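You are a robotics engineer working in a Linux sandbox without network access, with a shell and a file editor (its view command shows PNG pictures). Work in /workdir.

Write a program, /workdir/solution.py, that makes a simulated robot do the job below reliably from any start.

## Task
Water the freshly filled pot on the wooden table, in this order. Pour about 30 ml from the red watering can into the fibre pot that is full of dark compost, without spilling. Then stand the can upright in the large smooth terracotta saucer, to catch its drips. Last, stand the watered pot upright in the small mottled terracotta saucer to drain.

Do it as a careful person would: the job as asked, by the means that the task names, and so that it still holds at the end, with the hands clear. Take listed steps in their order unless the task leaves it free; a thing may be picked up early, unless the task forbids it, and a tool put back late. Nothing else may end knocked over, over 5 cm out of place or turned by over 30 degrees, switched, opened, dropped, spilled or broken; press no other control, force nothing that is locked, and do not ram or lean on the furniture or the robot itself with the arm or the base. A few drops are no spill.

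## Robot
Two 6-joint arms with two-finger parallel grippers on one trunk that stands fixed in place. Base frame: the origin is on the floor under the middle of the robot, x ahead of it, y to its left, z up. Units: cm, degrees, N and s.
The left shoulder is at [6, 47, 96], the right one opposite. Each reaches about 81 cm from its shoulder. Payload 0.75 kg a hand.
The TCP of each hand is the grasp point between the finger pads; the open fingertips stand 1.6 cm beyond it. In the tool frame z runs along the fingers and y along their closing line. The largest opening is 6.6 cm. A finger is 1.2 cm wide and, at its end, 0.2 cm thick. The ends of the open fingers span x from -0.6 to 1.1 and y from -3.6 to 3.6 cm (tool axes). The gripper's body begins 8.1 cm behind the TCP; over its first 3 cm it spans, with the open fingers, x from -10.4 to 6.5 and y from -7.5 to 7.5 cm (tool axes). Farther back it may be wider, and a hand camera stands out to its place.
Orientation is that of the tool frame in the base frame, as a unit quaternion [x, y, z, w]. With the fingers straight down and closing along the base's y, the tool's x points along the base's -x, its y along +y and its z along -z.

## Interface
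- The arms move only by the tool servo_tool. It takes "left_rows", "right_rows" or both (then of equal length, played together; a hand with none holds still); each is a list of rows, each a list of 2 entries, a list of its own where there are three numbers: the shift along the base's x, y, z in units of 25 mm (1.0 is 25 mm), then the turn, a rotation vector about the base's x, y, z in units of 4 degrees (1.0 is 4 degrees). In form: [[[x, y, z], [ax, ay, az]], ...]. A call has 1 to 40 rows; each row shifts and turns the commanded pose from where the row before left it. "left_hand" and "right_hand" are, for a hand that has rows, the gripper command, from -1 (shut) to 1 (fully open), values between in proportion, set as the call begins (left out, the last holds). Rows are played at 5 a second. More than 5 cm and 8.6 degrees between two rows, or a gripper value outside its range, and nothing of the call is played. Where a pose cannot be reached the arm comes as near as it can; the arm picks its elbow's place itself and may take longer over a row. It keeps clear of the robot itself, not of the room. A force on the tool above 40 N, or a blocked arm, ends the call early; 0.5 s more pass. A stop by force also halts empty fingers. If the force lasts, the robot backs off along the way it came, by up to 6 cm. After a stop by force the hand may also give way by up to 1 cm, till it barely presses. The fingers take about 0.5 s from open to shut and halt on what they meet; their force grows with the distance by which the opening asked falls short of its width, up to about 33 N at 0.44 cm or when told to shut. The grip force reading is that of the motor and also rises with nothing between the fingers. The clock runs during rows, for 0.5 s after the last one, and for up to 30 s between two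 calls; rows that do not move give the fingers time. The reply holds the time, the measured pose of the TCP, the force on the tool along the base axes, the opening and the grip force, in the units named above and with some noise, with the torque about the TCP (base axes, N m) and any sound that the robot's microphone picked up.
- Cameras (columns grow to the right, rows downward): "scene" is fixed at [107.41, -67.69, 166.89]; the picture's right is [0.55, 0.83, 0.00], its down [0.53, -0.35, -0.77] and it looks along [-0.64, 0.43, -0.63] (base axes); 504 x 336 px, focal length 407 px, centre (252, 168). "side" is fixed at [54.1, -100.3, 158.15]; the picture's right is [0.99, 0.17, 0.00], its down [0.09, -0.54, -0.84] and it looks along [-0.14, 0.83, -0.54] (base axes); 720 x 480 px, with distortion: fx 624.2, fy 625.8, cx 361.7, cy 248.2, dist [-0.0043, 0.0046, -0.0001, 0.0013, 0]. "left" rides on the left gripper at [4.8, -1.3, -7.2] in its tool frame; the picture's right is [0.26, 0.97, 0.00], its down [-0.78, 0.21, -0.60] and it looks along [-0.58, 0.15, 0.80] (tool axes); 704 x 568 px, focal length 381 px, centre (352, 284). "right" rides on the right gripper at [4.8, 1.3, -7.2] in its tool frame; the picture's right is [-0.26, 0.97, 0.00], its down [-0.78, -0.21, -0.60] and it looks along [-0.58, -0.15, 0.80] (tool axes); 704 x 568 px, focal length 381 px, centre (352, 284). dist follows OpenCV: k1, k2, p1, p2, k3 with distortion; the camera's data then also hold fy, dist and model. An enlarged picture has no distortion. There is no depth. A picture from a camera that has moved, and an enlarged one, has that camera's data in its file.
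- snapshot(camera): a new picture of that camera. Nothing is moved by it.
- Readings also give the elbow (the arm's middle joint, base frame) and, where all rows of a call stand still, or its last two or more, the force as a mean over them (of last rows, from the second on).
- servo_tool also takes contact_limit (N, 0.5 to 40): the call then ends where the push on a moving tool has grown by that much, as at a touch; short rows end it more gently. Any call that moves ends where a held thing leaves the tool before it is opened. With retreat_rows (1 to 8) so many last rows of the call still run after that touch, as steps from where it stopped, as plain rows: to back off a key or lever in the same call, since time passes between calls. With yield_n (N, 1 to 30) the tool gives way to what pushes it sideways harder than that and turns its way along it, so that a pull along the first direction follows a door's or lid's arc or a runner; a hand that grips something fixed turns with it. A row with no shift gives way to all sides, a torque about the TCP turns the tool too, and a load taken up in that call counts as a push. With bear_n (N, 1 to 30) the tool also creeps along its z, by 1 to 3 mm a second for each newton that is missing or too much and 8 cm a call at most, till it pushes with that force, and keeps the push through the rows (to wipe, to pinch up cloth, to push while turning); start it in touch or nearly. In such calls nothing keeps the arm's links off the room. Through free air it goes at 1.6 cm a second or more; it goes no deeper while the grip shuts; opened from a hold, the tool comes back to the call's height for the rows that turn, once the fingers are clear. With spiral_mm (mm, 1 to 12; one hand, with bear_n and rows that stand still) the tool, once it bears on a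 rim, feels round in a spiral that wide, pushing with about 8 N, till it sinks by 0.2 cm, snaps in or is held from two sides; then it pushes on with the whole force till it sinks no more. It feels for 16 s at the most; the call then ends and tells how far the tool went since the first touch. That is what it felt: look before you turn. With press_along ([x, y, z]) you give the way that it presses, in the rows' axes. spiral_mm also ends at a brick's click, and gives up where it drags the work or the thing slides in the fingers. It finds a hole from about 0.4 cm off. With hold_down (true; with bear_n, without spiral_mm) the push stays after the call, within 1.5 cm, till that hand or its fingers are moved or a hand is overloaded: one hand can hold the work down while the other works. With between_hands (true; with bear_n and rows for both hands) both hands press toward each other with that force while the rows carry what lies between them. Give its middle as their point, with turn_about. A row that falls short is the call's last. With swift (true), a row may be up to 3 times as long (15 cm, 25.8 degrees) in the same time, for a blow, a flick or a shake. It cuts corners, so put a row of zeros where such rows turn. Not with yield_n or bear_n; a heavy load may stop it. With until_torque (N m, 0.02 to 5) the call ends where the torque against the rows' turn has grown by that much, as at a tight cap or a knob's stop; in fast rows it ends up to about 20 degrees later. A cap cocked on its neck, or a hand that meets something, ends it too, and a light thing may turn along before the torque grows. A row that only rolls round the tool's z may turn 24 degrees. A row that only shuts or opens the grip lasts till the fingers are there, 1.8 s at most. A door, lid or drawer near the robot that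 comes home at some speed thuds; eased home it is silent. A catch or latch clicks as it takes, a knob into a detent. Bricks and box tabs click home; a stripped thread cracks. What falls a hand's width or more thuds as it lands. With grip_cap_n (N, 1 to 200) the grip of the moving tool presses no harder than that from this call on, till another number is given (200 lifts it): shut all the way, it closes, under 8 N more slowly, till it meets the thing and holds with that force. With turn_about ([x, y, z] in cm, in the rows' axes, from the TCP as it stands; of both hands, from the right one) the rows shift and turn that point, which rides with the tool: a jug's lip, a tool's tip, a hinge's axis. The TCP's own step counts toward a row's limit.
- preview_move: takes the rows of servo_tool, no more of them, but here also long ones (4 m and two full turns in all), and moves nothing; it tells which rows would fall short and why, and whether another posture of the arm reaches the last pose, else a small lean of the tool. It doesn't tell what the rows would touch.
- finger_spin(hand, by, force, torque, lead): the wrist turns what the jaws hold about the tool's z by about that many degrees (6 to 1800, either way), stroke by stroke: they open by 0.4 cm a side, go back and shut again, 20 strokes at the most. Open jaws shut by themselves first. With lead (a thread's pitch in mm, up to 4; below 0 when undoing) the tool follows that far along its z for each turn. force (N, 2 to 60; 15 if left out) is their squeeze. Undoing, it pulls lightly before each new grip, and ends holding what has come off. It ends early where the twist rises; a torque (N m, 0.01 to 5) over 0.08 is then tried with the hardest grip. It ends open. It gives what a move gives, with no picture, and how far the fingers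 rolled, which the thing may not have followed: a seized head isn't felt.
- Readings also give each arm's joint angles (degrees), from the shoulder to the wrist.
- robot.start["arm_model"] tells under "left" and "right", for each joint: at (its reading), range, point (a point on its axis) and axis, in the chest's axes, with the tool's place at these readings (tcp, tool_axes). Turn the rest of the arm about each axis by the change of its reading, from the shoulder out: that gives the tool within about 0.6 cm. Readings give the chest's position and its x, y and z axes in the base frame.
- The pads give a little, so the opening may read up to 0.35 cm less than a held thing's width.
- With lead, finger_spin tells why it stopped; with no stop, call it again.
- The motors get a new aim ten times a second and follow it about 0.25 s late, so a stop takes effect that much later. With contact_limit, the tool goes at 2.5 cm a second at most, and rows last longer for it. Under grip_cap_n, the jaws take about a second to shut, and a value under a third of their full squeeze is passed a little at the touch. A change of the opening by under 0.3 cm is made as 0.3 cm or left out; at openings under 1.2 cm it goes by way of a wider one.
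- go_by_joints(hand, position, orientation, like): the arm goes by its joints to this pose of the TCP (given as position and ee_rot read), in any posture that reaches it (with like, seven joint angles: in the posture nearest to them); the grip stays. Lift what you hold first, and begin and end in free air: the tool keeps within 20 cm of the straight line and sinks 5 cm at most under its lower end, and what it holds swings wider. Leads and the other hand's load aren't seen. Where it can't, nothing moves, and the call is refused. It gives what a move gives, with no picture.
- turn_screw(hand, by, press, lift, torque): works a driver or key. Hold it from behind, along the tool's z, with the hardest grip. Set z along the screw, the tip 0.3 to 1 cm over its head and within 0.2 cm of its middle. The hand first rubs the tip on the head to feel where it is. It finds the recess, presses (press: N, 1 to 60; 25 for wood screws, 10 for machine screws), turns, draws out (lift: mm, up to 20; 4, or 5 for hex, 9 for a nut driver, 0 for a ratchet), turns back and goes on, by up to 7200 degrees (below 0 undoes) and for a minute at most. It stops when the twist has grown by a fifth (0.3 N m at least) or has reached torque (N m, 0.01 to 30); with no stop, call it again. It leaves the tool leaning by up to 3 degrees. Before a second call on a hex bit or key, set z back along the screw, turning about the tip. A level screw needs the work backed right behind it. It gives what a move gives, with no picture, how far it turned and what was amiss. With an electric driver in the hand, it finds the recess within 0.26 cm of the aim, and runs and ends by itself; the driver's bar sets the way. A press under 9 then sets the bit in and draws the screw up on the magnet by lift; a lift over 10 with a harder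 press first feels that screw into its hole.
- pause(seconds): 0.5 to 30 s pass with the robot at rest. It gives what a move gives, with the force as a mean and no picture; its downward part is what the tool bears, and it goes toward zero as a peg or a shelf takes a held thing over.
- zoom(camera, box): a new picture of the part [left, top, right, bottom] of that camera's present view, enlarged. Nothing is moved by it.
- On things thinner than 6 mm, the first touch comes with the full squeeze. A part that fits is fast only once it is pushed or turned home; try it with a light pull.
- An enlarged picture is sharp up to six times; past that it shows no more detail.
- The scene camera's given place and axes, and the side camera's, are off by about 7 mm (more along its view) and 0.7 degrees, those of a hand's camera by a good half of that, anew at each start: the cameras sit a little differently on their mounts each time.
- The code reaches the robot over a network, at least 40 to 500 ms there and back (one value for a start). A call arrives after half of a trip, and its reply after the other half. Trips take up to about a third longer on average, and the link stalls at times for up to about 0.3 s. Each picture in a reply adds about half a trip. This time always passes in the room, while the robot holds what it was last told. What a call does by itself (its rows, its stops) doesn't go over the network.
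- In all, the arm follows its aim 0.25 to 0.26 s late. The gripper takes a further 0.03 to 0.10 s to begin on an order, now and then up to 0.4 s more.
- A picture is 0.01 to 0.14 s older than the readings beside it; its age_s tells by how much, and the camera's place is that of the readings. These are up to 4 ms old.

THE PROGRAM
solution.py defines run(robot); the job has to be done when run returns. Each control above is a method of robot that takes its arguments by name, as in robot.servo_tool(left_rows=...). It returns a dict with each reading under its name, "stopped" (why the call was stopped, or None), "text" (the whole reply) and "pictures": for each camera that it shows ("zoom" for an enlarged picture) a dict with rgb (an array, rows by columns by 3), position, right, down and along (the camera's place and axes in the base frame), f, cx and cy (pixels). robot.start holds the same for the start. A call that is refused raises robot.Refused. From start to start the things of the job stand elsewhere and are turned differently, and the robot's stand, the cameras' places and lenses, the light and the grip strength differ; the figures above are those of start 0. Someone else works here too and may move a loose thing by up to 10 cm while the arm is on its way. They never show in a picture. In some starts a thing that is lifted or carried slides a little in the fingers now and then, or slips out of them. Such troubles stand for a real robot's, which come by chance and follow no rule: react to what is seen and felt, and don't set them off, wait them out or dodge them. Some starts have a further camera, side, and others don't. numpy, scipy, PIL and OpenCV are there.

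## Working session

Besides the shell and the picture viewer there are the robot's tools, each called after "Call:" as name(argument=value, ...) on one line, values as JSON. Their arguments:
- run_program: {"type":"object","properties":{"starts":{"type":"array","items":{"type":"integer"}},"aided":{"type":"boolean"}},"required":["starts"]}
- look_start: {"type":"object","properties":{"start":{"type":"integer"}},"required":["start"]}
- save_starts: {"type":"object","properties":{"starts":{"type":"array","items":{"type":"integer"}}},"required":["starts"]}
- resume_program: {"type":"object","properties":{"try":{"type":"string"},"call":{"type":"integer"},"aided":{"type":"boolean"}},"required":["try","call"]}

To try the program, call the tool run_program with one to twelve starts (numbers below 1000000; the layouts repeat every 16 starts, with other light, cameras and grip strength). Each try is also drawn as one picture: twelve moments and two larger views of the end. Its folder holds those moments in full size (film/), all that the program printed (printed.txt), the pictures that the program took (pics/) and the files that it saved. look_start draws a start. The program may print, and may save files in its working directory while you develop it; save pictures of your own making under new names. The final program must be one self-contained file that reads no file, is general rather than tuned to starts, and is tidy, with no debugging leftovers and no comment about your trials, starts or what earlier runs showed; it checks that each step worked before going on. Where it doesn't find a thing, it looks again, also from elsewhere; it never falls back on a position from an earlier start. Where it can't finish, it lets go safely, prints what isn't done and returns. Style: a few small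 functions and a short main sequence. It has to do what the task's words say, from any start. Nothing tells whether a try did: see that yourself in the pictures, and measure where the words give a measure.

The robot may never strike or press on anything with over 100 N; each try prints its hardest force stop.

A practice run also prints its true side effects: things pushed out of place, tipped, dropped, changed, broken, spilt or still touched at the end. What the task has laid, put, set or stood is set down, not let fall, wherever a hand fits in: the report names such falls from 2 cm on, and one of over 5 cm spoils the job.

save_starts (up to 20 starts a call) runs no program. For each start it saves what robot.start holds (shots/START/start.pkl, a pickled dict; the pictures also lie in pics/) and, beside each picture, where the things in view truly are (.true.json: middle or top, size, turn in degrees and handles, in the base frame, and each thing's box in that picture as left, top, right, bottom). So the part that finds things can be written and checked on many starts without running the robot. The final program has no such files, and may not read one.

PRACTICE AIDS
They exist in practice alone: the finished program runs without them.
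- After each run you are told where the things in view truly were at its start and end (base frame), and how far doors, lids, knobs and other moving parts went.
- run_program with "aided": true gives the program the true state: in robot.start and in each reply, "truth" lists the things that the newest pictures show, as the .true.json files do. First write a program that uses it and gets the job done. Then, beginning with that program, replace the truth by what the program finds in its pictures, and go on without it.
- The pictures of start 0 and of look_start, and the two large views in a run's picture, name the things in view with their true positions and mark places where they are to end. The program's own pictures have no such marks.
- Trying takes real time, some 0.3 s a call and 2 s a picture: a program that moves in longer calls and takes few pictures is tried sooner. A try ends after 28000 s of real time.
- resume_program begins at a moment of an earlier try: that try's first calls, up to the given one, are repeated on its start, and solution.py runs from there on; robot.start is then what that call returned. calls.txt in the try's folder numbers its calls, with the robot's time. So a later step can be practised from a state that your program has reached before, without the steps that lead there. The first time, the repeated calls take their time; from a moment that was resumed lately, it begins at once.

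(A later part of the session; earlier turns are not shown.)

```bash
cd /workdir && cat mk.sh && wc -l src/*.py && cat src/a_geo.py src/b_things.py
```

```text
#!/bin/sh
cd /workdir; cat src/*.py > solution.py; [ "$1" = final ] || sed "s/@ONLY@/$1/" dev/dbg.py >> solution.py; python3 -m py_compile solution.py
  106 src/a_geo.py
   89 src/b_things.py
  258 src/c_see.py
  204 src/d_arm.py
  174 src/e_plan.py
  361 src/f_job.py
 1192 total
"""Water the filled pot, then stand the can and the pot in their saucers.

The right arm handles the can and the left arm the pot. The arms' readings are
too coarse for fine work, so each hand finds its grasp with its own camera, and
the free hand's camera watches the pour and the setting down. The amount poured
is read from the waterline inside the can.

Lengths are in cm, angles in degrees; poses are 4 x 4 matrices in the base frame.
"""
import collections
import contextlib
import functools

import cv2
import numpy as np
from scipy.interpolate import CubicSpline
from scipy.ndimage import map_coordinates
from scipy.optimize import brentq
from scipy.spatial.transform import Rotation

DOSE, DOSE_SLACK = 30.0, 2.0        # ml to pour, and how much less will do
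TABLE = 85.0                        # height of the table top
WORK_AREA = np.array([[25, -55], [90, 50]])
UP = np.array([0, 0, 1.0])


class Setback(Exception):
    """A step did not work; it may be tried again."""


# ---------------------------------------------------------------- geometry

def unit(v):
    v = np.asarray(v, float)
    return v / np.linalg.norm(v, axis=-1, keepdims=True)


def pose(axes, place=(0, 0, 0)):
    T = np.eye(4)
    T[:3, :3], T[:3, 3] = axes, place
    return T


def shift(x=0.0, y=0.0, z=0.0):
    return pose(np.eye(3), (x, y, z))


def turn(x=0.0, y=0.0, z=0.0):
    return pose(cv2.Rodrigues(np.radians([x, y, z]))[0])


def inv(T):
    return pose(T[:3, :3].T, -T[:3, :3].T @ T[:3, 3])


def carry(T, points):
    """Points given in the frame T, expressed in the frame that T is given in."""
    return np.asarray(points, float) @ T[:3, :3].T + T[:3, 3]


def step_between(A, B):
    """The shift and the rotation vector that take pose A to pose B."""
    return B[:3, 3] - A[:3, 3], Rotation.from_matrix(B[:3, :3] @ A[:3, :3].T).as_rotvec(degrees=True)


def stepped(T, move, spin):
    return pose(turn(*spin)[:3, :3] @ T[:3, :3], T[:3, 3] + move)


def distance(A, B):
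    return np.linalg.norm(A[:3, 3] - B[:3, 3])


def near(A, B, cm, degrees):
    return distance(A, B) < cm and np.linalg.norm(step_between(A, B)[1]) < degrees


def heading(T):
    return np.degrees(np.arctan2(T[1, 0], T[0, 0]))


def lean(T, up=UP):
    return np.degrees(np.arccos(np.clip(T[:3, 2] @ up, -1, 1)))


def axes_from(z, y):
    """Right-handed axes with this z, and y as near to the given one as can be."""
    z = unit(z)
    y = unit(y - z * np.dot(y, z))
    return np.c_[np.cross(y, z), y, z]


def oval(a, b, z, count=12):
    t = np.linspace(0, 2 * np.pi, count, endpoint=False)
    return np.c_[a * np.cos(t), b * np.sin(t), np.full(count, z)]


def placed(T, balls):
    return np.c_[carry(T, balls[:, :3]), balls[:, 3]]


def gap(a, b):
    """The least distance between two sets of balls (x, y, z, radius)."""
    return (np.linalg.norm(a[:, None, :3] - b[:, :3], axis=2) - a[:, None, 3] - b[:, 3]).min()


# ---------------------------------------------------------------- shapes of the things

def lathe(profile, per_cm=1.0):
    """A surface grid of level ovals; the profile's rows are (z, half length[, half width])."""
    rows = np.array(profile, float)
    rows = np.vstack([np.linspace(a, b, 1 + int(per_cm * (b[0] - a[0])), endpoint=False)
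                      for a, b in zip(rows, rows[1:])] + [rows[-1]])
    return np.array([oval(row[1], row[-1], row[0], 48) for row in rows])


def tube(knots, count):
    """A surface grid along a curve in the xz plane; knots are (x, z, half depth, half width)."""
    curve, s = CubicSpline(range(len(knots)), knots), np.linspace(0, len(knots) - 1, count)
    section = oval(1, 1, 0, 24)
    return np.array([[x, 0, z] + section[:, :1] * a * [-dz, 0, dx] - section[:, 1:2] * [0, b, 0]
                     for (x, z, a, b), (dx, dz) in zip(curve(s), unit(curve(s, 1)[:, :2]))])


def capped(grid):
    """The grid with both ends folded in, so that their edges show in an outline."""
    def fold(end, next_to_it, scale):
        middle = end.mean(0)
        return [middle + (end - middle) * scale + 0.03 * unit(middle - next_to_it.mean(0))]
    return np.concatenate([fold(grid[0], grid[1], 0.9), fold(grid[0], grid[1], 0.97), grid,
                           fold(grid[-1], grid[-2], 0.97), fold(grid[-1], grid[-2], 0.9)])


def normals(grid):
    along = unit(np.diff(grid, axis=0))
    along = np.concatenate([along[:1], along[1:] + along[:-1], along[-1:]])
    n = unit(np.cross(np.roll(grid, -1, 1) - np.roll(grid, 1, 1), along))
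    mid = len(grid) // 2
    return n * np.sign(np.sum(n[mid] * (grid[mid] - grid[mid].mean(0))))


class Thing:
    """A thing's looks, in a frame whose origin is the middle of its foot.

    patch: the surfaces that show its colour; tint: that colour as log red/green and
    log blue/green; rest: the height its foot stands at; balls: its bulk;
    sure: the share of its outline that has to match a picture.
    """

    def __init__(self, name, grids, tint, balls, rest=TABLE, patch=None, sure=0.55):
        self.name, self.tint, self.rest, self.sure = name, np.array(tint), rest, sure
        self.grids, self.normals, self.patch = grids, [normals(grid) for grid in grids], patch or grids
        self.balls = np.array(balls, float)
        points = np.concatenate([grid.reshape(-1, 3) for grid in grids])
        low, high = points.min(0), points.max(0)
        self.middle, self.size = (low + high) / 2, high - low


CAN_BODY = np.array([[0, 5.62, 3.75], [0.15, 5.89, 4.05], [0.5, 5.99, 4.13], [2, 5.92, 4.08], [6, 5.79, 4.0],
                     [7.2, 5.74, 3.98], [8, 5.56, 3.84], [9, 4.87, 3.38], [10, 4.15, 2.88],
                     [10.52, 3.84, 2.7], [11.03, 3.71, 2.59], [11.16, 3.69, 2.58]])
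CAN_HANDLE = [[3.38, 10.53, 0.45, 0.68], [2.69, 13.07, 0.5, 0.77], [1.38, 15.18, 0.51, 0.75],
              [-1.0, 16.02, 0.57, 0.72], [-3.68, 15.51, 0.53, 0.74], [-5.9, 13.63, 0.5, 0.78],
              [-7.36, 10.6, 0.51, 0.76], [-7.73, 7.19, 0.5, 0.77], [-7.03, 4.41, 0.52, 0.75],
              [-5.71, 2.31, 0.54, 0.76]]
CAN_SPOUT = [[5.09, 2.94, 1.71, 1.32], [9.0, 5.61, 1.01, 0.91], [12.07, 8.54, 0.75, 0.72],
             [14.67, 11.69, 0.59, 0.59], [16.5, 14.12, 0.57, 0.56]]
CAN_STRUT = [[3.4, 10.56, 0.5, 0.23], [11.71, 9.37, 0.51, 0.23]]
CAN_LIP = np.array([16.9, 0, 13.85])        # where the water leaves the spout
CAN_MOUTH = 11.1                            # height of the filling hole
CAN = Thing('watering can',
            [capped(lathe(CAN_BODY, 0.6)), tube(CAN_HANDLE, 37), capped(tube(CAN_SPOUT, 21)), tube(CAN_STRUT, 12)],
            (1.05, -0.11),
            [[-2.3, 0, 3.5, 4.6], [2.3, 0, 3.5, 4.6], [0, 0, 8, 4.6], [-6.5, 0, 7, 2.5], [-6, 0, 12, 2.3],
             [-2, 0, 14.5, 2.3], [2, 0, 13.5, 2.3], [8.5, 0, 6, 2.6], [11.5, 0, 8.5, 1.8], [14, 0, 11, 1.6],
             [16, 0, 13.5, 1.3]])

POT_WALL = [[0, 1.88], [0.3, 2.05], [4.2, 2.69], [4.6, 2.85], [5.4, 3.02], [5.7, 3.12], [5.9, 3.1]]
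POT_TOP, POT_MOUTH = 5.85, 2.84
POT = Thing('filled pot', [capped(lathe(POT_WALL, 3))], (0.31, -0.36), [[0, 0, 2, 2.8], [0, 0, 4.2, 3.4]],
            rest=TABLE + 1.5, patch=[lathe([[5.6, 2.5], [5.7, 1.6], [5.8, 0.7]])], sure=0.45)

SAUCER_WALL = np.array([[0, 6.3], [0.2, 6.5], [2.3, 7.35], [2.55, 7.5], [2.72, 7.45], [2.8, 7.3]])
import os; SW0 = int(os.environ.get('SW0', 2))
SAUCER_FLOOR = 0.28                         # height of the floor, as a share of the saucer's height
LARGE_SAUCER, SMALL_SAUCER = (
    Thing(name, [capped(lathe(SAUCER_WALL[SW0:] * scale, 2))], (0.51, -0.39), np.c_[oval(6, 6, 1) * scale, [2] * 12],
          patch=[lathe(np.array([[2.5, 7], [2.55, 5], [2.6, 2.5]]) * scale)])
    for name, scale in (('large saucer', 1.004), ('small saucer', 0.752)))

FINGER = np.array([[[x, y, z] for x in xs for y in (0, depth)]     # sections; y counts from its inner face
                   for xs, depth, z in (((-0.25, 0.9), 0.15, 1.7), ((-2.3, 2.2), 3.1, -5.5))])
FINGER_END = np.array([[1.15, 4.05, 0.0], [0.82, 3.3, 1.6], [-0.16, 3.27, 1.6], [-0.5, 3.27, 0.0]])
```

```bash
cd /workdir && cat src/c_see.py src/d_arm.py
```

```text
# ---------------------------------------------------------------- seeing

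class View:
    """A picture together with its camera."""

    def __init__(self, picture):
        self.axes = np.array([picture[key] for key in ('right', 'down', 'along')], float)
        self.eye = np.array(picture['position'], float)
        self.f, self.centre = picture['f'], np.array([picture['cx'], picture['cy']])
        self.rgb = cv2.GaussianBlur(np.asarray(picture['rgb'], np.float32), (0, 0), 0.7)
        self.shape = self.rgb.shape[:2]
        logs = np.log(cv2.GaussianBlur(self.rgb, (0, 0), 0.7) + 6)
        self.light, self.tint = logs[..., 1], logs[..., ::2] - logs[..., 1:2]
        self.grey, self.hidden = self.off_tint((0, 0)) < 0.22, np.zeros(self.shape, bool)

    def depth(self, points):
        return (points - self.eye) @ self.axes[2]

    def project(self, points):
        p = (points - self.eye) @ self.axes.T
        return self.centre + self.f * p[..., :2] / np.maximum(p[..., 2:], 0.1)

    def ray(self, pixels):
        p = (np.asarray(pixels) - self.centre) / self.f
        return unit(p @ self.axes[:2] + self.axes[2])

    def at_height(self, pixels, z):
        ray = self.ray(pixels)
        return self.eye + ray * (z - self.eye[2]) / ray[..., 2:]

    def holds(self, pixels, margin=4):
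        return np.all((pixels > margin) & (pixels < np.array(self.shape[::-1]) - margin), axis=-1)

    def cover(self, grids, T):
        """The mask of what the surfaces cover at pose T."""
        mask = np.zeros(self.shape, np.uint8)
        for grid in grids:
            pixels = np.round((np.clip(self.project(carry(T, grid)), -9e3, 9e3) - 0.5) * 8).astype(np.int32)
            for i in range(len(grid) - 1):
                cv2.fillConvexPoly(mask, cv2.convexHull(pixels[i:i + 2].reshape(-1, 2)), 1, 8, 3)
        return mask

    def off_tint(self, tint):
        return np.linalg.norm(self.tint - np.float32(tint), axis=2)

    def coloured(self, thing):
        """The mask of what has the thing's colour."""
        if thing is CAN:
            return self.tint.sum(2) > 0.55
        if thing is POT:
            smooth = cv2.blur(self.tint, (3, 3))
            return (self.light < 3.85) & (smooth[..., 0] - smooth[..., 1] > 0.25) & (smooth[..., 0] < 0.6)
        return (self.off_tint(thing.tint) < 0.15) & (self.light > 3.8)


def sample(layer, pixels):
    return map_coordinates(layer, [pixels[..., 1] - 0.5, pixels[..., 0] - 0.5], order=1, mode='nearest')


def on_picture(view, points, outward):
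    """The points' pixels, and the outward directions there."""
    return view.project(points), unit(outward @ view.axes[:2].T)


def outline(view, thing, T):
    """Points of the thing's outline at pose T, and the surface normals there."""
    eye, found = carry(inv(T), view.eye), []
    for grid, n in zip(thing.grids, thing.normals):
        data = np.dstack([grid, n, np.sum(n * (grid - eye), 2)])
        for a, b in ((data, np.roll(data, -1, 1)), (data[:-1], data[1:])):
            grazing = a[..., 6] * b[..., 6] < 0
            a, b = a[grazing], b[grazing]
            found.append(a + (b - a) * a[:, 6:] / (a[:, 6:] - b[:, 6:]))
    found = np.concatenate(found)
    points, outward = carry(T, found[:, :3]), found[:, 3:6] @ T[:3, :3].T
    pixels, n = on_picture(view, points, outward)
    free = sample(view.cover(thing.grids, T), pixels + 2.5 * n) == 0
    return points[free], outward[free]


def line_edge(view, points):
    """A line's points, and its normals across the view, to the right of the way it runs."""
    return points, unit(np.cross(points - view.eye, np.gradient(points, axis=0)))


def near_rim(view, T):
    """The pot's rim where it cuts off the view of the compost."""
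    points, outward = line_edge(view, carry(T, oval(POT_MOUTH, POT_MOUTH, POT_TOP, 60)))
    front = np.sum(unit(points - points.mean(0)) * unit(view.eye - points), 1) > -0.1
    return points[front], outward[front]


def finger_ends(view, T):
    """The edges of the open fingers' ends, for the tool at pose T."""
    lines = [line_edge(view, carry(T, np.linspace(a, b, 14)[1:-1][::side] * [1, side, 1]))
             for a, b in zip(FINGER_END, FINGER_END[1:]) for side in (1, -1)]
    return tuple(np.concatenate(part) for part in zip(*lines))


def contours(view, thing, T):
    """The thing's kinds of edge: where they lie at a pose, and a layer that falls outward across them."""
    whole = functools.partial(outline, view, thing)
    hidden = view.hidden if thing is CAN else view.hidden | view.coloured(CAN)
    blind = np.where(cv2.dilate(np.uint8(hidden), np.ones((5, 5))), np.nan, 0)
    if thing is CAN:
        return [(whole, blind + view.rgb @ np.float32([1, -2, 1]))]
    if thing is POT:
        wall = (view.cover(POT.grids, T) > view.cover(POT.patch, T)) & (view.light > 3.6) & ~view.grey & ~hidden
        tint = np.median(view.tint[wall], 0) if wall.any() else POT.tint
        return [(whole, blind - 200 * view.off_tint(tint)), (functools.partial(near_rim, view), blind - 60 * view.light)]
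    shine = cv2.GaussianBlur(cv2.dilate(view.rgb[..., 0], np.ones((7, 7))), (0, 0), 3) + 20
    return [(whole, blind + cv2.GaussianBlur(view.rgb @ np.float32([200, -320, 80]), (0, 0), 0.7) / shine)]


def edge_offsets(layer, pixels, n, reach):
    """How far along n the layer falls most steeply, and whether that is a clear edge."""
    s = np.arange(-reach - 1, reach + 1.01, 0.5)
    values = sample(layer, pixels[:, None] + s[:, None] * n[:, None])
    fall, s = np.nan_to_num(values[:, :-4] - values[:, 4:]) / 2, s[2:-2]
    best = np.argmax(fall * np.exp(-0.5 * (s / reach) ** 2), 1)
    inner = np.clip(best, 1, len(s) - 2)
    a, b, c = (fall[np.arange(len(best)), inner + k] for k in (-1, 0, 1))
    fine = np.clip(0.5 * (a - c) / np.minimum(a - 2 * b + c, -1e-6), -1, 1)
    return s[inner] + 0.5 * fine, (b > 5) & (best == inner)


def edge_misfit(view, kinds, T, reach):
    """For each edge point: its offset in pixels, that offset's slope against a move of the pose,
    whether a clear edge was found, and whether anything stands in the way."""
    parts = []
    for where, layer in kinds:
        points, outward = where(T)
        pixels, n = on_picture(view, points, outward)
        offset, clear = edge_offsets(layer, pixels, n, reach)
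        slope = np.stack([np.sum((view.project(points + 0.01 * e) - pixels) * n, 1) * 100 for e in np.eye(3)], 1)
        inside = view.holds(pixels)
        blocked = ~inside | np.isnan(sample(layer, pixels)) | (sample(np.uint8(view.grey), pixels - 2 * n) > 0)
        parts.append((offset, np.c_[slope, np.radians(np.cross(points - T[:3, 3], slope))], clear & inside, blocked))
    return (np.concatenate(part) for part in zip(*parts))


def fit_edges(view, kinds, guess, slack, px_per_cm):
    """The pose at which the edges match the picture, and the share of them that do.

    slack: how far x, y, z and the turns about them may well be from the guess.
    """
    T, stiffness = guess, 1 / np.array(slack) ** 2
    for reach in np.maximum(np.array([1.2, 0.9, 0.6, 0.45, 0.3, 0.2, 0.15, 0.15]) * px_per_cm, 2.5).round():
        offset, slope, clear, blocked = edge_misfit(view, kinds, T, reach)
        if clear.sum() < 12:
            return guess, 0.0
        weight = clear / (1 + (offset / (0.3 * reach)) ** 2) / (0.5 * reach) ** 2
        change = np.linalg.solve(slope.T @ (slope * weight[:, None]) + np.diag(stiffness),
                                 slope.T @ (weight * offset) + stiffness * np.concatenate(step_between(T, guess)))
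        T = stepped(T, change[:3], change[3:])
    matched = clear & (abs(offset) < max(1.2, 0.08 * px_per_cm))
    return T, matched.sum() / max(np.sum(matched | ~blocked), 0.4 * len(offset))


def fit(view, thing, guess, slack):
    if not view.cover(thing.patch, guess).any():
        return guess, 0.0
    px_per_cm = view.f / max(np.linalg.norm(carry(guess, thing.middle) - view.eye), 8)
    return fit_edges(view, contours(view, thing, guess), guess, slack, px_per_cm)


def slide_onto(view, thing, T, reach, rise):
    """Pose T shifted, by up to reach on the level and rise in height, till the thing's colour fills it
    and does not spill over; and how well it then does, up to 1."""
    points, outward = outline(view, thing, T)
    inside = carry(T, np.concatenate([grid.reshape(-1, 3) for grid in thing.patch]))
    outside = points + 0.6 * outward
    if thing is not POT:
        inside = np.vstack([inside[::len(inside) // len(points) + 1], points - 0.3 * outward])
    inside, outside = (p[::len(p) // 120 + 1] for p in (inside, outside))
    field = np.pad(np.where(view.hidden, 0, 2.0 * view.coloured(thing) - 1), 1)

    def colour(points):
        pixels = np.clip(view.project(points) + 1, 0, np.array(field.shape[::-1]) - 1).astype(int)
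        return field[pixels[..., 1], pixels[..., 0]].mean(1)
    best = np.zeros(3)
    for step, span in ((1, reach), (0.33, 1)):
        level, height = (np.arange(-int(limit / step), int(limit / step) + 1) * step for limit in (span, min(span, rise)))
        shifts = best + np.stack(np.meshgrid(level, level, height), -1).reshape(-1, 3)
        scores = 0.6 * colour(inside + shifts[:, None]) - 0.4 * colour(outside + shifts[:, None])
        best = shifts[np.argmax(scores - 0.008 * np.linalg.norm(shifts * [1, 1, 2], axis=1))]
    return shift(*best) @ T, scores.max()


def guesses(view, thing):
    """Poses on the table at which the thing may stand, the likeliest first."""
    mask, found = np.uint8(view.coloured(thing) & ~view.hidden), []
    _, _, stats, centres = cv2.connectedComponentsWithStats(cv2.morphologyEx(mask, cv2.MORPH_OPEN, np.ones((3, 3))))
    height = thing.patch[0][..., 2].mean()
    for area, centre in zip(stats[1:, 4], centres[1:]):
        place = view.at_height(centre, thing.rest + height) - height * UP
        if view.depth(place) < 8 or np.any(place[:2] < WORK_AREA[0]) or np.any(place[:2] > WORK_AREA[1]):
            continue
        if 0.2 < area / max(view.cover(thing.patch, shift(*place)).sum(), 100) < 3:
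            found += [slide_onto(view, thing, shift(*place) @ turn(z=angle), 0.3 * thing.size[0], 0)
                      for angle in (range(0, 360, 15) if thing is CAN else [0])]
    return [T for T, score in sorted(found, key=lambda item: -item[1])[:3] if score > 0.25]


# ---------------------------------------------------------------- the water in the can

def outside_cavity(points):
    """Above zero for points, in the can's frame, that lie beyond its inner wall."""
    length, width = (np.interp(points[..., 2], CAN_BODY[2:, 0], CAN_BODY[2:, k] - 0.15) for k in (1, 2))
    return np.hypot(points[..., 0] / length, points[..., 1] / width) - 1


CELL = 0.2
CAVITY = np.mgrid[-5.9:6:CELL, -4.1:4.2:CELL, 0.3:10:CELL].reshape(3, -1).T
CAVITY = CAVITY[outside_cavity(CAVITY) < 0]


def volume_below(up, level):
    """The ml that the can holds below a plane given in its own frame."""
    return CELL ** 3 * np.clip((level - CAVITY @ up) / CELL + 0.5, 0, 1).sum()


def tilt_for(volume, head):
    """The tilt at which that much water stands head cm above the lip."""
    def excess(tilt):
        up = turn(y=-tilt)[:3, 2]
        return volume_below(up, up @ CAN_LIP + head) - volume
    return brentq(excess, 0, 85, xtol=0.02)


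def waterline(view, can):
    """Points, in the can's frame, where the water seen through the filling hole meets the far wall."""
    hole = view.cover([lathe([[CAN_MOUTH - 0.1, 3.2, 2.15], [CAN_MOUTH, 3.2, 2.15]])], can)
    handle = cv2.dilate(view.cover(CAN.grids[1:2], can), np.ones((7, 7)))
    water = np.uint8(view.tint[..., 0] < 0.35)
    row, column = np.nonzero((water > cv2.erode(water, np.ones((3, 3)))) & (hole > handle))
    slope = np.gradient(cv2.GaussianBlur(np.float32(water), (0, 0), 2))
    pixels, n = np.c_[column, row] + 0.5, unit(1e-9 - np.c_[slope[1][row, column], slope[0][row, column]])
    offset, clear = edge_offsets(view.rgb @ np.float32([-1, 1, 1]), pixels, n, 3)
    eye = carry(inv(can), view.eye)
    clear &= n @ unit(view.axes[:2] @ can[:3, 1]) * -np.sign(eye[1]) > 0.75
    rays = view.ray(pixels + offset[:, None] * n)[clear] @ can[:3, :3]
    length = (CAN_MOUTH - eye[2]) / rays[:, 2:]
    for half in 10 * 0.5 ** np.arange(14):
        length += half * (outside_cavity(eye + (length + half) * rays) < 0)[:, None]
    return eye + length * rays


def water_volume(view, can, up):
    """The ml in the can, by its waterline."""
    normal = up @ can[:3, :3]
    heights = waterline(view, can) @ normal
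    alike = abs(heights[:, None] - heights) < 0.2
    if alike.sum(1).max(initial=0) < 12:
        raise Setback('the waterline does not show')
    return volume_below(normal, heights[alike[alike.sum(1).argmax()]].mean())


# ---------------------------------------------------------------- the arms

JOINTS = [0, 1, 3, 4, 5, 6]                             # the readings that belong to real joints
JOINT_AXES = [2, 1, 1, 2, 1, 2]
SAG = np.array([0, 0.185, 0.1, 0.5, 0.4, 0.4])          # degrees that a joint gives per N m of the arm's weight
GIVE = np.array([0, 0.45, 0.2, 1.0, 1.0, 1.0])          # the same per N m of a load
STICK = np.array([0.11, 0.36, 0.18, 0.15, 0.15, 0.12])  # degrees that it trails by friction
RUB = np.array([0, 0.095, 0.07, 0.05, 0.05, 0.05])      # and so many more per N m
TUCKED = [-10, 75]                                      # shoulder and elbow of an arm that is drawn in
SETTLED = np.array([0.14, 0.16, 0.2, 0.5, 0.5, 0.5])
FINGERS = np.array([[0, y * side, z, r] for side in (1, -1)
                    for y, z, r in ((3.4, 0, 1.6), (3.9, -2.3, 1.6), (4.3, -4.8, 2.1))])
HAND = np.vstack([FINGERS, [[0, 0, -6, 3.5], [0, 5.5, -9.6, 2.6], [0, -5.5, -9.6, 2.6], [0, 0, -10, 3.5],
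                            [4.3, 0, -9.3, 2.7], [-4.5, 0, -10.5, 2.5], [-8, 0, -10.3, 3],
                            [0, 0, -14.5, 3.8], [0, 0, -19.5, 4]]])


class Linkage:
    """An arm's kinematics, with the joint angles signed so that both arms are alike."""

    def __init__(self, model, chest):
        shoulder, elbow, wrist = np.array(model['point'])[[1, 3, 5]]
        self.shoulder, self.range = shoulder + chest, np.array(model['range'])[JOINTS]
        self.upper, self.fore, self.hand = np.linalg.norm(np.diff([shoulder, elbow, wrist, model['tcp']], axis=0), axis=1)
        self.sign = np.where(np.equal(JOINT_AXES, 2), np.sign(model['axis'][0][2]), 1)
        crook = np.degrees(np.arcsin(np.cross(UP, unit(elbow - shoulder)) @ model['axis'][1])) - model['at'][1]
        self.zero = np.array([0, crook, -crook, 0, 0, 0])

    def frames(self, q):
        """The frame after each joint, then the tool's."""
        frames = [shift(*self.shoulder)]
        for length, axis, angle in zip((0, 0, self.upper, 0, self.fore, 0), JOINT_AXES, q + self.zero):
            frames.append(frames[-1] @ shift(z=length) @ turn(*angle * np.eye(3)[axis]))
        return np.array(frames[1:] + [frames[-1] @ shift(z=self.hand)])

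    def tool(self, q):
        return self.frames(q)[-1]

    def postures(self, T):
        """The joint angles, with the elbow up, that reach the tool pose T."""
        x, y, z = T[:3, 3] - self.hand * T[:3, 2] - self.shoulder
        cosine = (x * x + y * y + z * z - self.upper ** 2 - self.fore ** 2) / (2 * self.upper * self.fore)
        if abs(cosine) >= 1:
            return []
        bend = np.arccos(cosine)
        lift = np.arctan2(np.hypot(x, y), z) - np.arctan2(np.sin(bend), self.upper / self.fore + cosine)
        arm = np.degrees([np.arctan2(y, x), lift, bend])
        M = (turn(z=arm[0]) @ turn(y=arm[1] + arm[2])).T @ T
        wrists = ([np.arctan2(s * M[1, 2], s * M[0, 2]), s * np.arccos(np.clip(M[2, 2], -1, 1)),
                   np.arctan2(s * M[2, 1], -s * M[2, 0])] for s in (1, -1))
        return [q for q in (np.r_[arm, np.degrees(wrist)] - self.zero for wrist in wrists) if self.margin(q) > 2]

    def margin(self, q):
        return min((q - self.range[:, 0]).min(), (self.range[:, 1] - q).min())

    def strain(self, q):
        """Small for an easy posture; over 1 near a joint's limit, at full stretch or with a straight wrist."""
        spare_reach = (self.upper + self.fore) * (1 - np.cos(np.radians(q[2] + self.zero[2]) / 2))
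        return max(10 / self.margin(q), 2.5 / spare_reach, 20 / (abs(q[4]) + 0.1))

    def line(self, q, goals, about=np.eye(4), step=2.0):
        """The postures, from q on, that take a frame riding with the tool straight through the goals."""
        path = []
        for goal in goals:
            start = self.tool(q) @ about
            move, spin = step_between(start, goal)
            count = 1 + int(max(np.linalg.norm(move), np.linalg.norm(spin) / 2.5) / step)
            for share in np.arange(1, count + 1) / count:
                options = self.postures(stepped(start, move * share, spin * share) @ inv(about))
                options = [p for p in options if abs(p - q).max() < 30 and p[4] * q[4] > 0]
                if not options:
                    raise Setback('a pose is out of reach')
                q = options[0]
                path.append(q)
        return path

    def balls(self, q):
        frames = self.frames(q)
        forearm = np.linspace(frames[2, :3, 3], frames[4, :3, 3], 5, endpoint=False)
        return np.vstack([placed(frames[-1], HAND), np.c_[forearm, np.full(5, 3.5)]])

    def torques(self, q, load):
        """The N m on each joint from the arm's own weight, and from a load of so many kg below the TCP."""
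        frames = self.frames(q)
        places, axes = frames[:, :3, 3], frames[range(6), :3, JOINT_AXES] * -1

        def of(mass, place, last_joint):
            return 0.0981 * mass * np.sum(axes * np.cross(place - places[:6], UP), 1) * (np.arange(6) <= last_joint)
        own = (of(0.8, (places[1] + 2 * places[2]) / 3, 1) + of(0.7, (places[2] + places[4]) / 2, 2)
               + of(0.9, 0.55 * places[4] + 0.45 * places[6], 4))
        return own, of(load[0], carry(frames[-1], load[1]), 5)


class Arm(Linkage):
    """An arm whose moves allow for the sag and the friction of its joints.

    grip: how it takes the thing it is at; hold: that thing's pose in the tool frame while it is held;
    origin: where it was taken from; bias: how far off level and off the table it stood there by the readings.
    """

    def __init__(self, robot, name, readings):
        super().__init__(robot.start['arm_model'][name], robot.start['chest position'])
        self.robot, self.name, self.readings = robot, name, readings
        self.grip, self.hold, self.origin, self.bias, self.weight_share = None, None, None, np.eye(4), 0.0
        inward = -20 * np.sign(self.shoulder[1])
        self.parked = np.array([inward, *TUCKED, 0, 100, 0])
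        self.way, self.trim = np.zeros(6), np.zeros(6)
        self.aim, self.command = self.joints(), self.pose()
        view = View(robot.start['pictures'][name])
        self.camera = inv(self.pose()) @ pose(view.axes.T, view.eye)
        self.field = view.centre / view.f
        self.mount_error, self.mount_score = np.zeros(3), 0.6

    def read(self, what):
        return self.readings[f'{self.name}_{what}']

    def joints(self):
        return np.array(self.read('joint angles'))[JOINTS] * self.sign

    def pose(self):
        return pose(Rotation.from_quat(self.read('ee_rot')).as_matrix(), self.read('position'))

    def holds(self):
        return self.hold is not None and self.grip.widths[0] < self.read('grip_width') < self.grip.widths[1]

    def bulk(self, q):
        """The balls of the arm and its load."""
        load = [] if self.hold is None else [placed(self.tool(q) @ self.hold, self.grip.thing.balls)]
        return np.vstack([self.balls(q)] + load)

    def lead(self, q):
        """The angles to ask for so that the joints come to rest at q."""
        self.way = np.where(abs(q - self.aim) > 0.02, np.sign(q - self.aim), self.way)
        self.aim = q
        load = (0, np.zeros(3)) if self.hold is None else (self.grip.mass * self.weight_share,
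                                                           carry(self.hold, [0, 0, 3.5]))
        own, extra = self.torques(q, load)
        return q - SAG * own - GIVE * extra + self.way * (STICK + RUB * abs(own + extra)) + self.trim

    def call(self, control, **arguments):
        """One call to the robot; a move that is refused, stopped or falls short is a setback."""
        try:
            reply = control(**arguments)
            self.readings.update(reply)
            trouble = reply['stopped'] or next((key for key in reply if 'out of reach' in key), None)
        except self.robot.Refused as refusal:
            trouble = refusal
        if trouble:
            self.aim, self.command = self.joints(), self.pose()
            raise Setback(f'the {self.name} arm stopped: {trouble}')

    def play(self, path, weight_share=None, **options):
        """Follows the postures, a row each; the share of the load that the arm bears may change on the way."""
        rows, last = [], self.weight_share if weight_share is None else weight_share
        for q, self.weight_share in zip(path, np.linspace(self.weight_share, last, len(path) + 1)[1:]):
            goal = self.tool(self.lead(q))
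            move, spin = step_between(self.command, goal)
            count = 1 + int(max(np.linalg.norm(move) / 4.5, np.linalg.norm(spin) / 8))
            rows += [[(move / count / 2.5).tolist(), (spin / count / 4).tolist()]] * count
            self.command = goal
        rows.append([[0, 0, 0], [0, 0, 0]])
        for i in range(0, len(rows), 40):
            self.call(self.robot.servo_tool, **{f'{self.name}_rows': rows[i:i + 40]}, **options)

    def move(self, goal, about=np.eye(4), step=1.0):
        """Goes straight to the goal, then trims the joints till they read as they should."""
        self.play(self.line(self.aim, [goal], about, step))
        for _ in range(3):
            error = (self.aim - self.joints()) * (abs(self.aim - self.joints()) > SETTLED)
            if not error.any() or near(self.pose(), self.tool(self.aim), 0.22, 0.8):
                break
            self.way = np.clip(self.way + np.sign(error), -1, 1)
            self.trim = np.clip(self.trim + 0.6 * error, -2, 2)
            self.play([self.aim])

    def jump(self, q):
        """Goes to the posture by the joints."""
        self.trim = np.zeros(6)
        q = self.lead(q)
        self.command = self.tool(q)
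        self.call(self.robot.go_by_joints, hand=self.name, position=self.command[:3, 3].tolist(),
                  orientation=Rotation.from_matrix(self.command[:3, :3]).as_quat().tolist(),
                  like=np.insert(q * self.sign, 2, 0).tolist())

    def fingers(self, opening, **options):
        self.play([self.aim] * 7, **{f'{self.name}_hand': opening}, **options)

    def look(self):
        """A view from the hand; where the open fingers show well, they tell how the camera sits on its mount."""
        picture = self.robot.snapshot(camera=self.name)['pictures'][self.name]
        view = View(picture)
        if self.read('grip_width') > 6.5:
            tool = pose(view.axes.T, view.eye) @ inv(self.camera)
            seen, score = fit_edges(view, [(functools.partial(finger_ends, view), -60 * view.light)], tool,
                                    (0.4, 0.4, 0.4, 0.01, 0.01, 0.01), 20)
            if score > self.mount_score:
                self.mount_error, self.mount_score = view.axes @ (tool - seen)[:3, 3], score
        view.eye = view.eye + self.mount_error @ view.axes
        fingers = [(FINGER + [0, self.read('grip_width') / 2, 0]) * [1, side, 1] for side in (1, -1)]
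        load = [] if self.hold is None else [carry(self.hold, grid) for grid in self.grip.thing.grids]
        view.hidden = view.cover(fingers + load, self.pose()) > 0
        return view
```

```bash
cd /workdir && cat src/e_plan.py
```

```text
# ---------------------------------------------------------------- planning

Grip = collections.namedtuple('Grip', 'thing grasps opening force widths mass lift')
CAN_GRIP = Grip(CAN, [(shift(-2.9, 0, 15.8) @ turn(y=-16) @ turn(z=skew) @ pose(axes_from([0, side, 0], UP * flip)),
                       abs(skew) / 50 + 0.1 * (flip != side))
                      for side in (1, -1) for flip in (1, -1) for skew in (0, -20, 20)],
                opening=0.15, force=200, widths=(0.2, 1.6), mass=0.35, lift=5.0)
POT_GRIP = Grip(POT, [(turn(z=angle) @ shift(-0.4, 0, 3.6) @ turn(y=132), abs(angle) / 100)
                      for angle in range(-75, 76, 15)],
                opening=1.0, force=6, widths=(3.5, 6.3), mass=0.08, lift=4.0)
APPROACH = [(14, 1.5), (9.5, 0), (5.5, 0), (-0.3, 0)]   # how far behind and above the grasp the hand halts
POUR_TILTS = (15, 25, 42)                               # safe with any filling, about at rest, the steepest


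def pouring(tilt):
    """The can, tilted so far with its lip over the pot, in the pot's frame."""
    T = turn(y=tilt) @ shift(*-CAN_LIP)
    return shift(-1.1, 0, max(POT_TOP + 2.6, 2.2 - carry(T, [5.9, 0, 0])[2])) @ T


def clearance(job, arm, path, spare=()):
    """How far the arm stays from the other arm and from the things on the table, except those to spare."""
    other = job.other(arm)
    spare = [*spare, *(each.grip.thing for each in (arm, other) if each.hold is not None)]
    standing = [placed(T, thing.balls) for thing, T in job.places.items() if thing in (CAN, POT) and thing not in spare]
    obstacles = np.vstack([other.bulk(other.aim), *standing])
    return min(gap(arm.bulk(q), obstacles) for q in path)


def headroom(balls):
    """How far the balls stay above the clutter, which is low in the work area and may be tall beside it."""
    x, y, z, r = balls.T
    beside = (x + r > WORK_AREA[0, 0] + 8) & ((y - r < WORK_AREA[0, 1] - 15) | (y + r > WORK_AREA[1, 1] + 2))
    return (z - r - TABLE - np.where(beside, 22, 4)).min()


def path_cost(job, arm, path, spare=()):
    """Low for a short and easy path with room around it."""
    room = clearance(job, arm, path[::2] + path[-1:], spare)
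    strain = max(arm.strain(q) for q in path)
    if room < 2.5 or strain > 1.5:
        raise Setback('there is no clear path')
    return strain ** 2 + 2 / room + len(path) / 40


def ranked(options, plan):
    """The plans that can be made of the options, the cheapest first; a plan is (cost, ...)."""
    plans = []
    for option in options:
        with contextlib.suppress(Setback):
            plans.append(plan(option))
    if not plans:
        raise Setback('no way was found for the arm')
    return sorted(plans, key=lambda item: item[0])


def arc(A, B, centre):
    """Poses from A to B that keep their distance from the centre."""
    a, b = (complex(*(T[:2, 3] - centre[:2])) for T in (A, B))
    move, spin = step_between(A, B)
    for share in (0.25, 0.5, 0.75, 1):
        T, place = stepped(A, move * share, spin * share), a * (b / a) ** share
        T[:2, 3] = centre[:2] + [place.real, place.imag]
        yield T


def plan_pour(job, arm, q, hold):
    """The cost, the pot's frame turned to the way of pouring, and the path that brings the can there."""
    def plan(angle):
        pot = job.places[POT] @ turn(z=angle)
        path = arm.line(q, arc(arm.tool(q) @ hold, pot @ shift(z=2) @ pouring(0) @ arm.bias, pot[:3, 3]), hold)
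        tilts = arm.line(path[-1], [pot @ pouring(tilt) @ arm.bias for tilt in POUR_TILTS], hold)
        return path_cost(job, arm, path + tilts, [CAN, POT]), pot, path
    return ranked(range(0, 360, 10), plan)[0]


def plan_grasp(job, arm, grip):
    """The tool's pose in the thing's frame, and the posture that the approach begins in."""
    place = job.places[grip.thing]

    def stops(grasp):
        return [place @ shift(z=up) @ grasp @ shift(z=-back) for back, up in APPROACH]

    def plan(option):
        grasp, cost, q = option
        path = arm.line(q, stops(grasp)[1:] + [place @ shift(z=grip.lift) @ grasp])
        cost += path_cost(job, arm, path, [grip.thing]) + abs(q[3]) / 500
        if grip.thing is CAN and job.poured < DOSE - DOSE_SLACK:
            cost += plan_pour(job, arm, path[-1], inv(grasp))[0]
        return cost, grasp, q
    arm.bias = np.eye(4)
    return ranked([(grasp, cost, q) for grasp, cost in grip.grasps for q in arm.postures(stops(grasp)[0])], plan)[0][1:]


def drawn_back(tool):
    """The tool's poses on its way back from a thing."""
    return [tool @ shift(z=-9), shift(z=1.5) @ tool @ shift(z=-12)]


def hovering(arm, seat, short):
    """The load's pose at its carrying height, so many cm short of the seat."""
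    back = -short * unit((seat @ inv(arm.hold))[:3, 2] * [1, 1, 0])
    return shift(*back[:2], arm.grip.thing.rest + arm.grip.lift - TABLE - 0.7) @ seat


def plan_seat(job, arm, place, short):
    """The load's pose when stood at the place, the path that brings it near there, and the postures after that."""
    thing, start = arm.grip.thing, arm.tool(arm.aim) @ arm.hold
    centre = job.places[POT if thing is CAN else CAN][:3, 3]
    kept_free = placed(job.places[POT], np.array([[-6, 0, 8, 6]]))

    def plan(angle):
        seat = shift(*place) @ turn(z=heading(start) + angle)
        over = hovering(arm, seat @ arm.bias, short)
        tool = seat @ arm.bias @ inv(arm.hold)
        path = arm.line(arm.aim, arc(start, over, centre), arm.hold)
        sweep = arm.line(path[-1], [tool, *drawn_back(tool)])
        cost = path_cost(job, arm, path + sweep, [POT])
        if thing is CAN:
            facing = unit((job.other(arm).shoulder - place) * [1, 1, 0]) @ tool[:3, 2]
            return cost - facing + 5 / max(gap(placed(seat, CAN.balls), kept_free), 0.1), seat, path, sweep
        return cost + abs(angle) / 60, seat, path, sweep
    return ranked(range(-180, 180, 15), plan)[0][1:]


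def hidden_share(eye, points, balls):
    """The share of the points that the balls hide, or nearly hide, from the eye."""
    rays, centres = points - eye, balls[:, :3] - eye
    reach = np.clip(unit(rays) @ centres.T, 0, np.linalg.norm(rays, axis=1)[:, None])
    miss = np.linalg.norm(unit(rays)[:, None] * reach[..., None] - centres, axis=2) - balls[:, 3]
    return np.clip(1 - miss.min(1), 0, 1).mean()


def plan_view(job, arm, points, frame, direction, spread, keep_off):
    """Postures that show the points, the best first, and keep off the given balls.

    The camera is to lie from the frame's origin in about this direction, or in its mirror image in y.
    """
    dice, views = np.random.default_rng(job.setbacks), []
    for _ in range(4000):
        noise, length = dice.normal(size=3), dice.uniform(19, 45)
        eye = carry(frame, unit(unit(direction) * [1, dice.choice([1, -1]), 1] + noise * spread) * length)
        axes = axes_from(unit(points - eye).mean(0), dice.normal(size=3)) @ turn(*dice.normal((-6, 0), (8, 5)))[:3, :3]
        tool = pose(axes, eye) @ inv(arm.camera)
        for q in arm.postures(tool):
            if arm.strain(q) > 1.5:
                continue
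            seen = (points - eye) @ axes
            outside = np.any(abs(seen[:, :2] / seen[:, 2:]) > arm.field - 0.15, axis=1).mean()
            hidden = hidden_share(eye, points, np.vstack([placed(tool, FINGERS), job.other(arm).balls(job.other(arm).aim)]))
            balls = arm.balls(q)
            room = min(gap(balls, keep_off), headroom(balls))
            if room > 4.5:
                views.append((0.3 * noise @ noise + length / 12 + 8 * (outside + hidden) + 5 / room
                              + abs(q - arm.aim).max() / 150, q))
    return [q for _, q in sorted(views, key=lambda view: view[0])[:8]]


def plan_travel(job, arm, goal):
    """Postures that lead the free arm to the goal through clear space, no more than 40 degrees apart."""
    def between(postures, step):
        return [q for a, b in zip([arm.aim] + postures, postures)
                for q in np.linspace(a, b, 2 + int(abs(b - a).max() / step))[1:]]

    def room(q):
        return min(clearance(job, arm, [q]), headroom(arm.balls(q)))
    first, last = (np.r_[q[0], TUCKED, q[3:]] for q in (arm.aim, goal))
    needed = min(3.5, room(arm.aim) - 0.5, room(goal) - 0.5)
    for way in ([], [first], [last], [first, last], [first, arm.parked, last]):
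        if all(room(q) > needed for q in between(way + [goal], 3)):
            return between(way + [goal], 40)
    raise Setback(f'there is no clear way for the {arm.name} arm')
```

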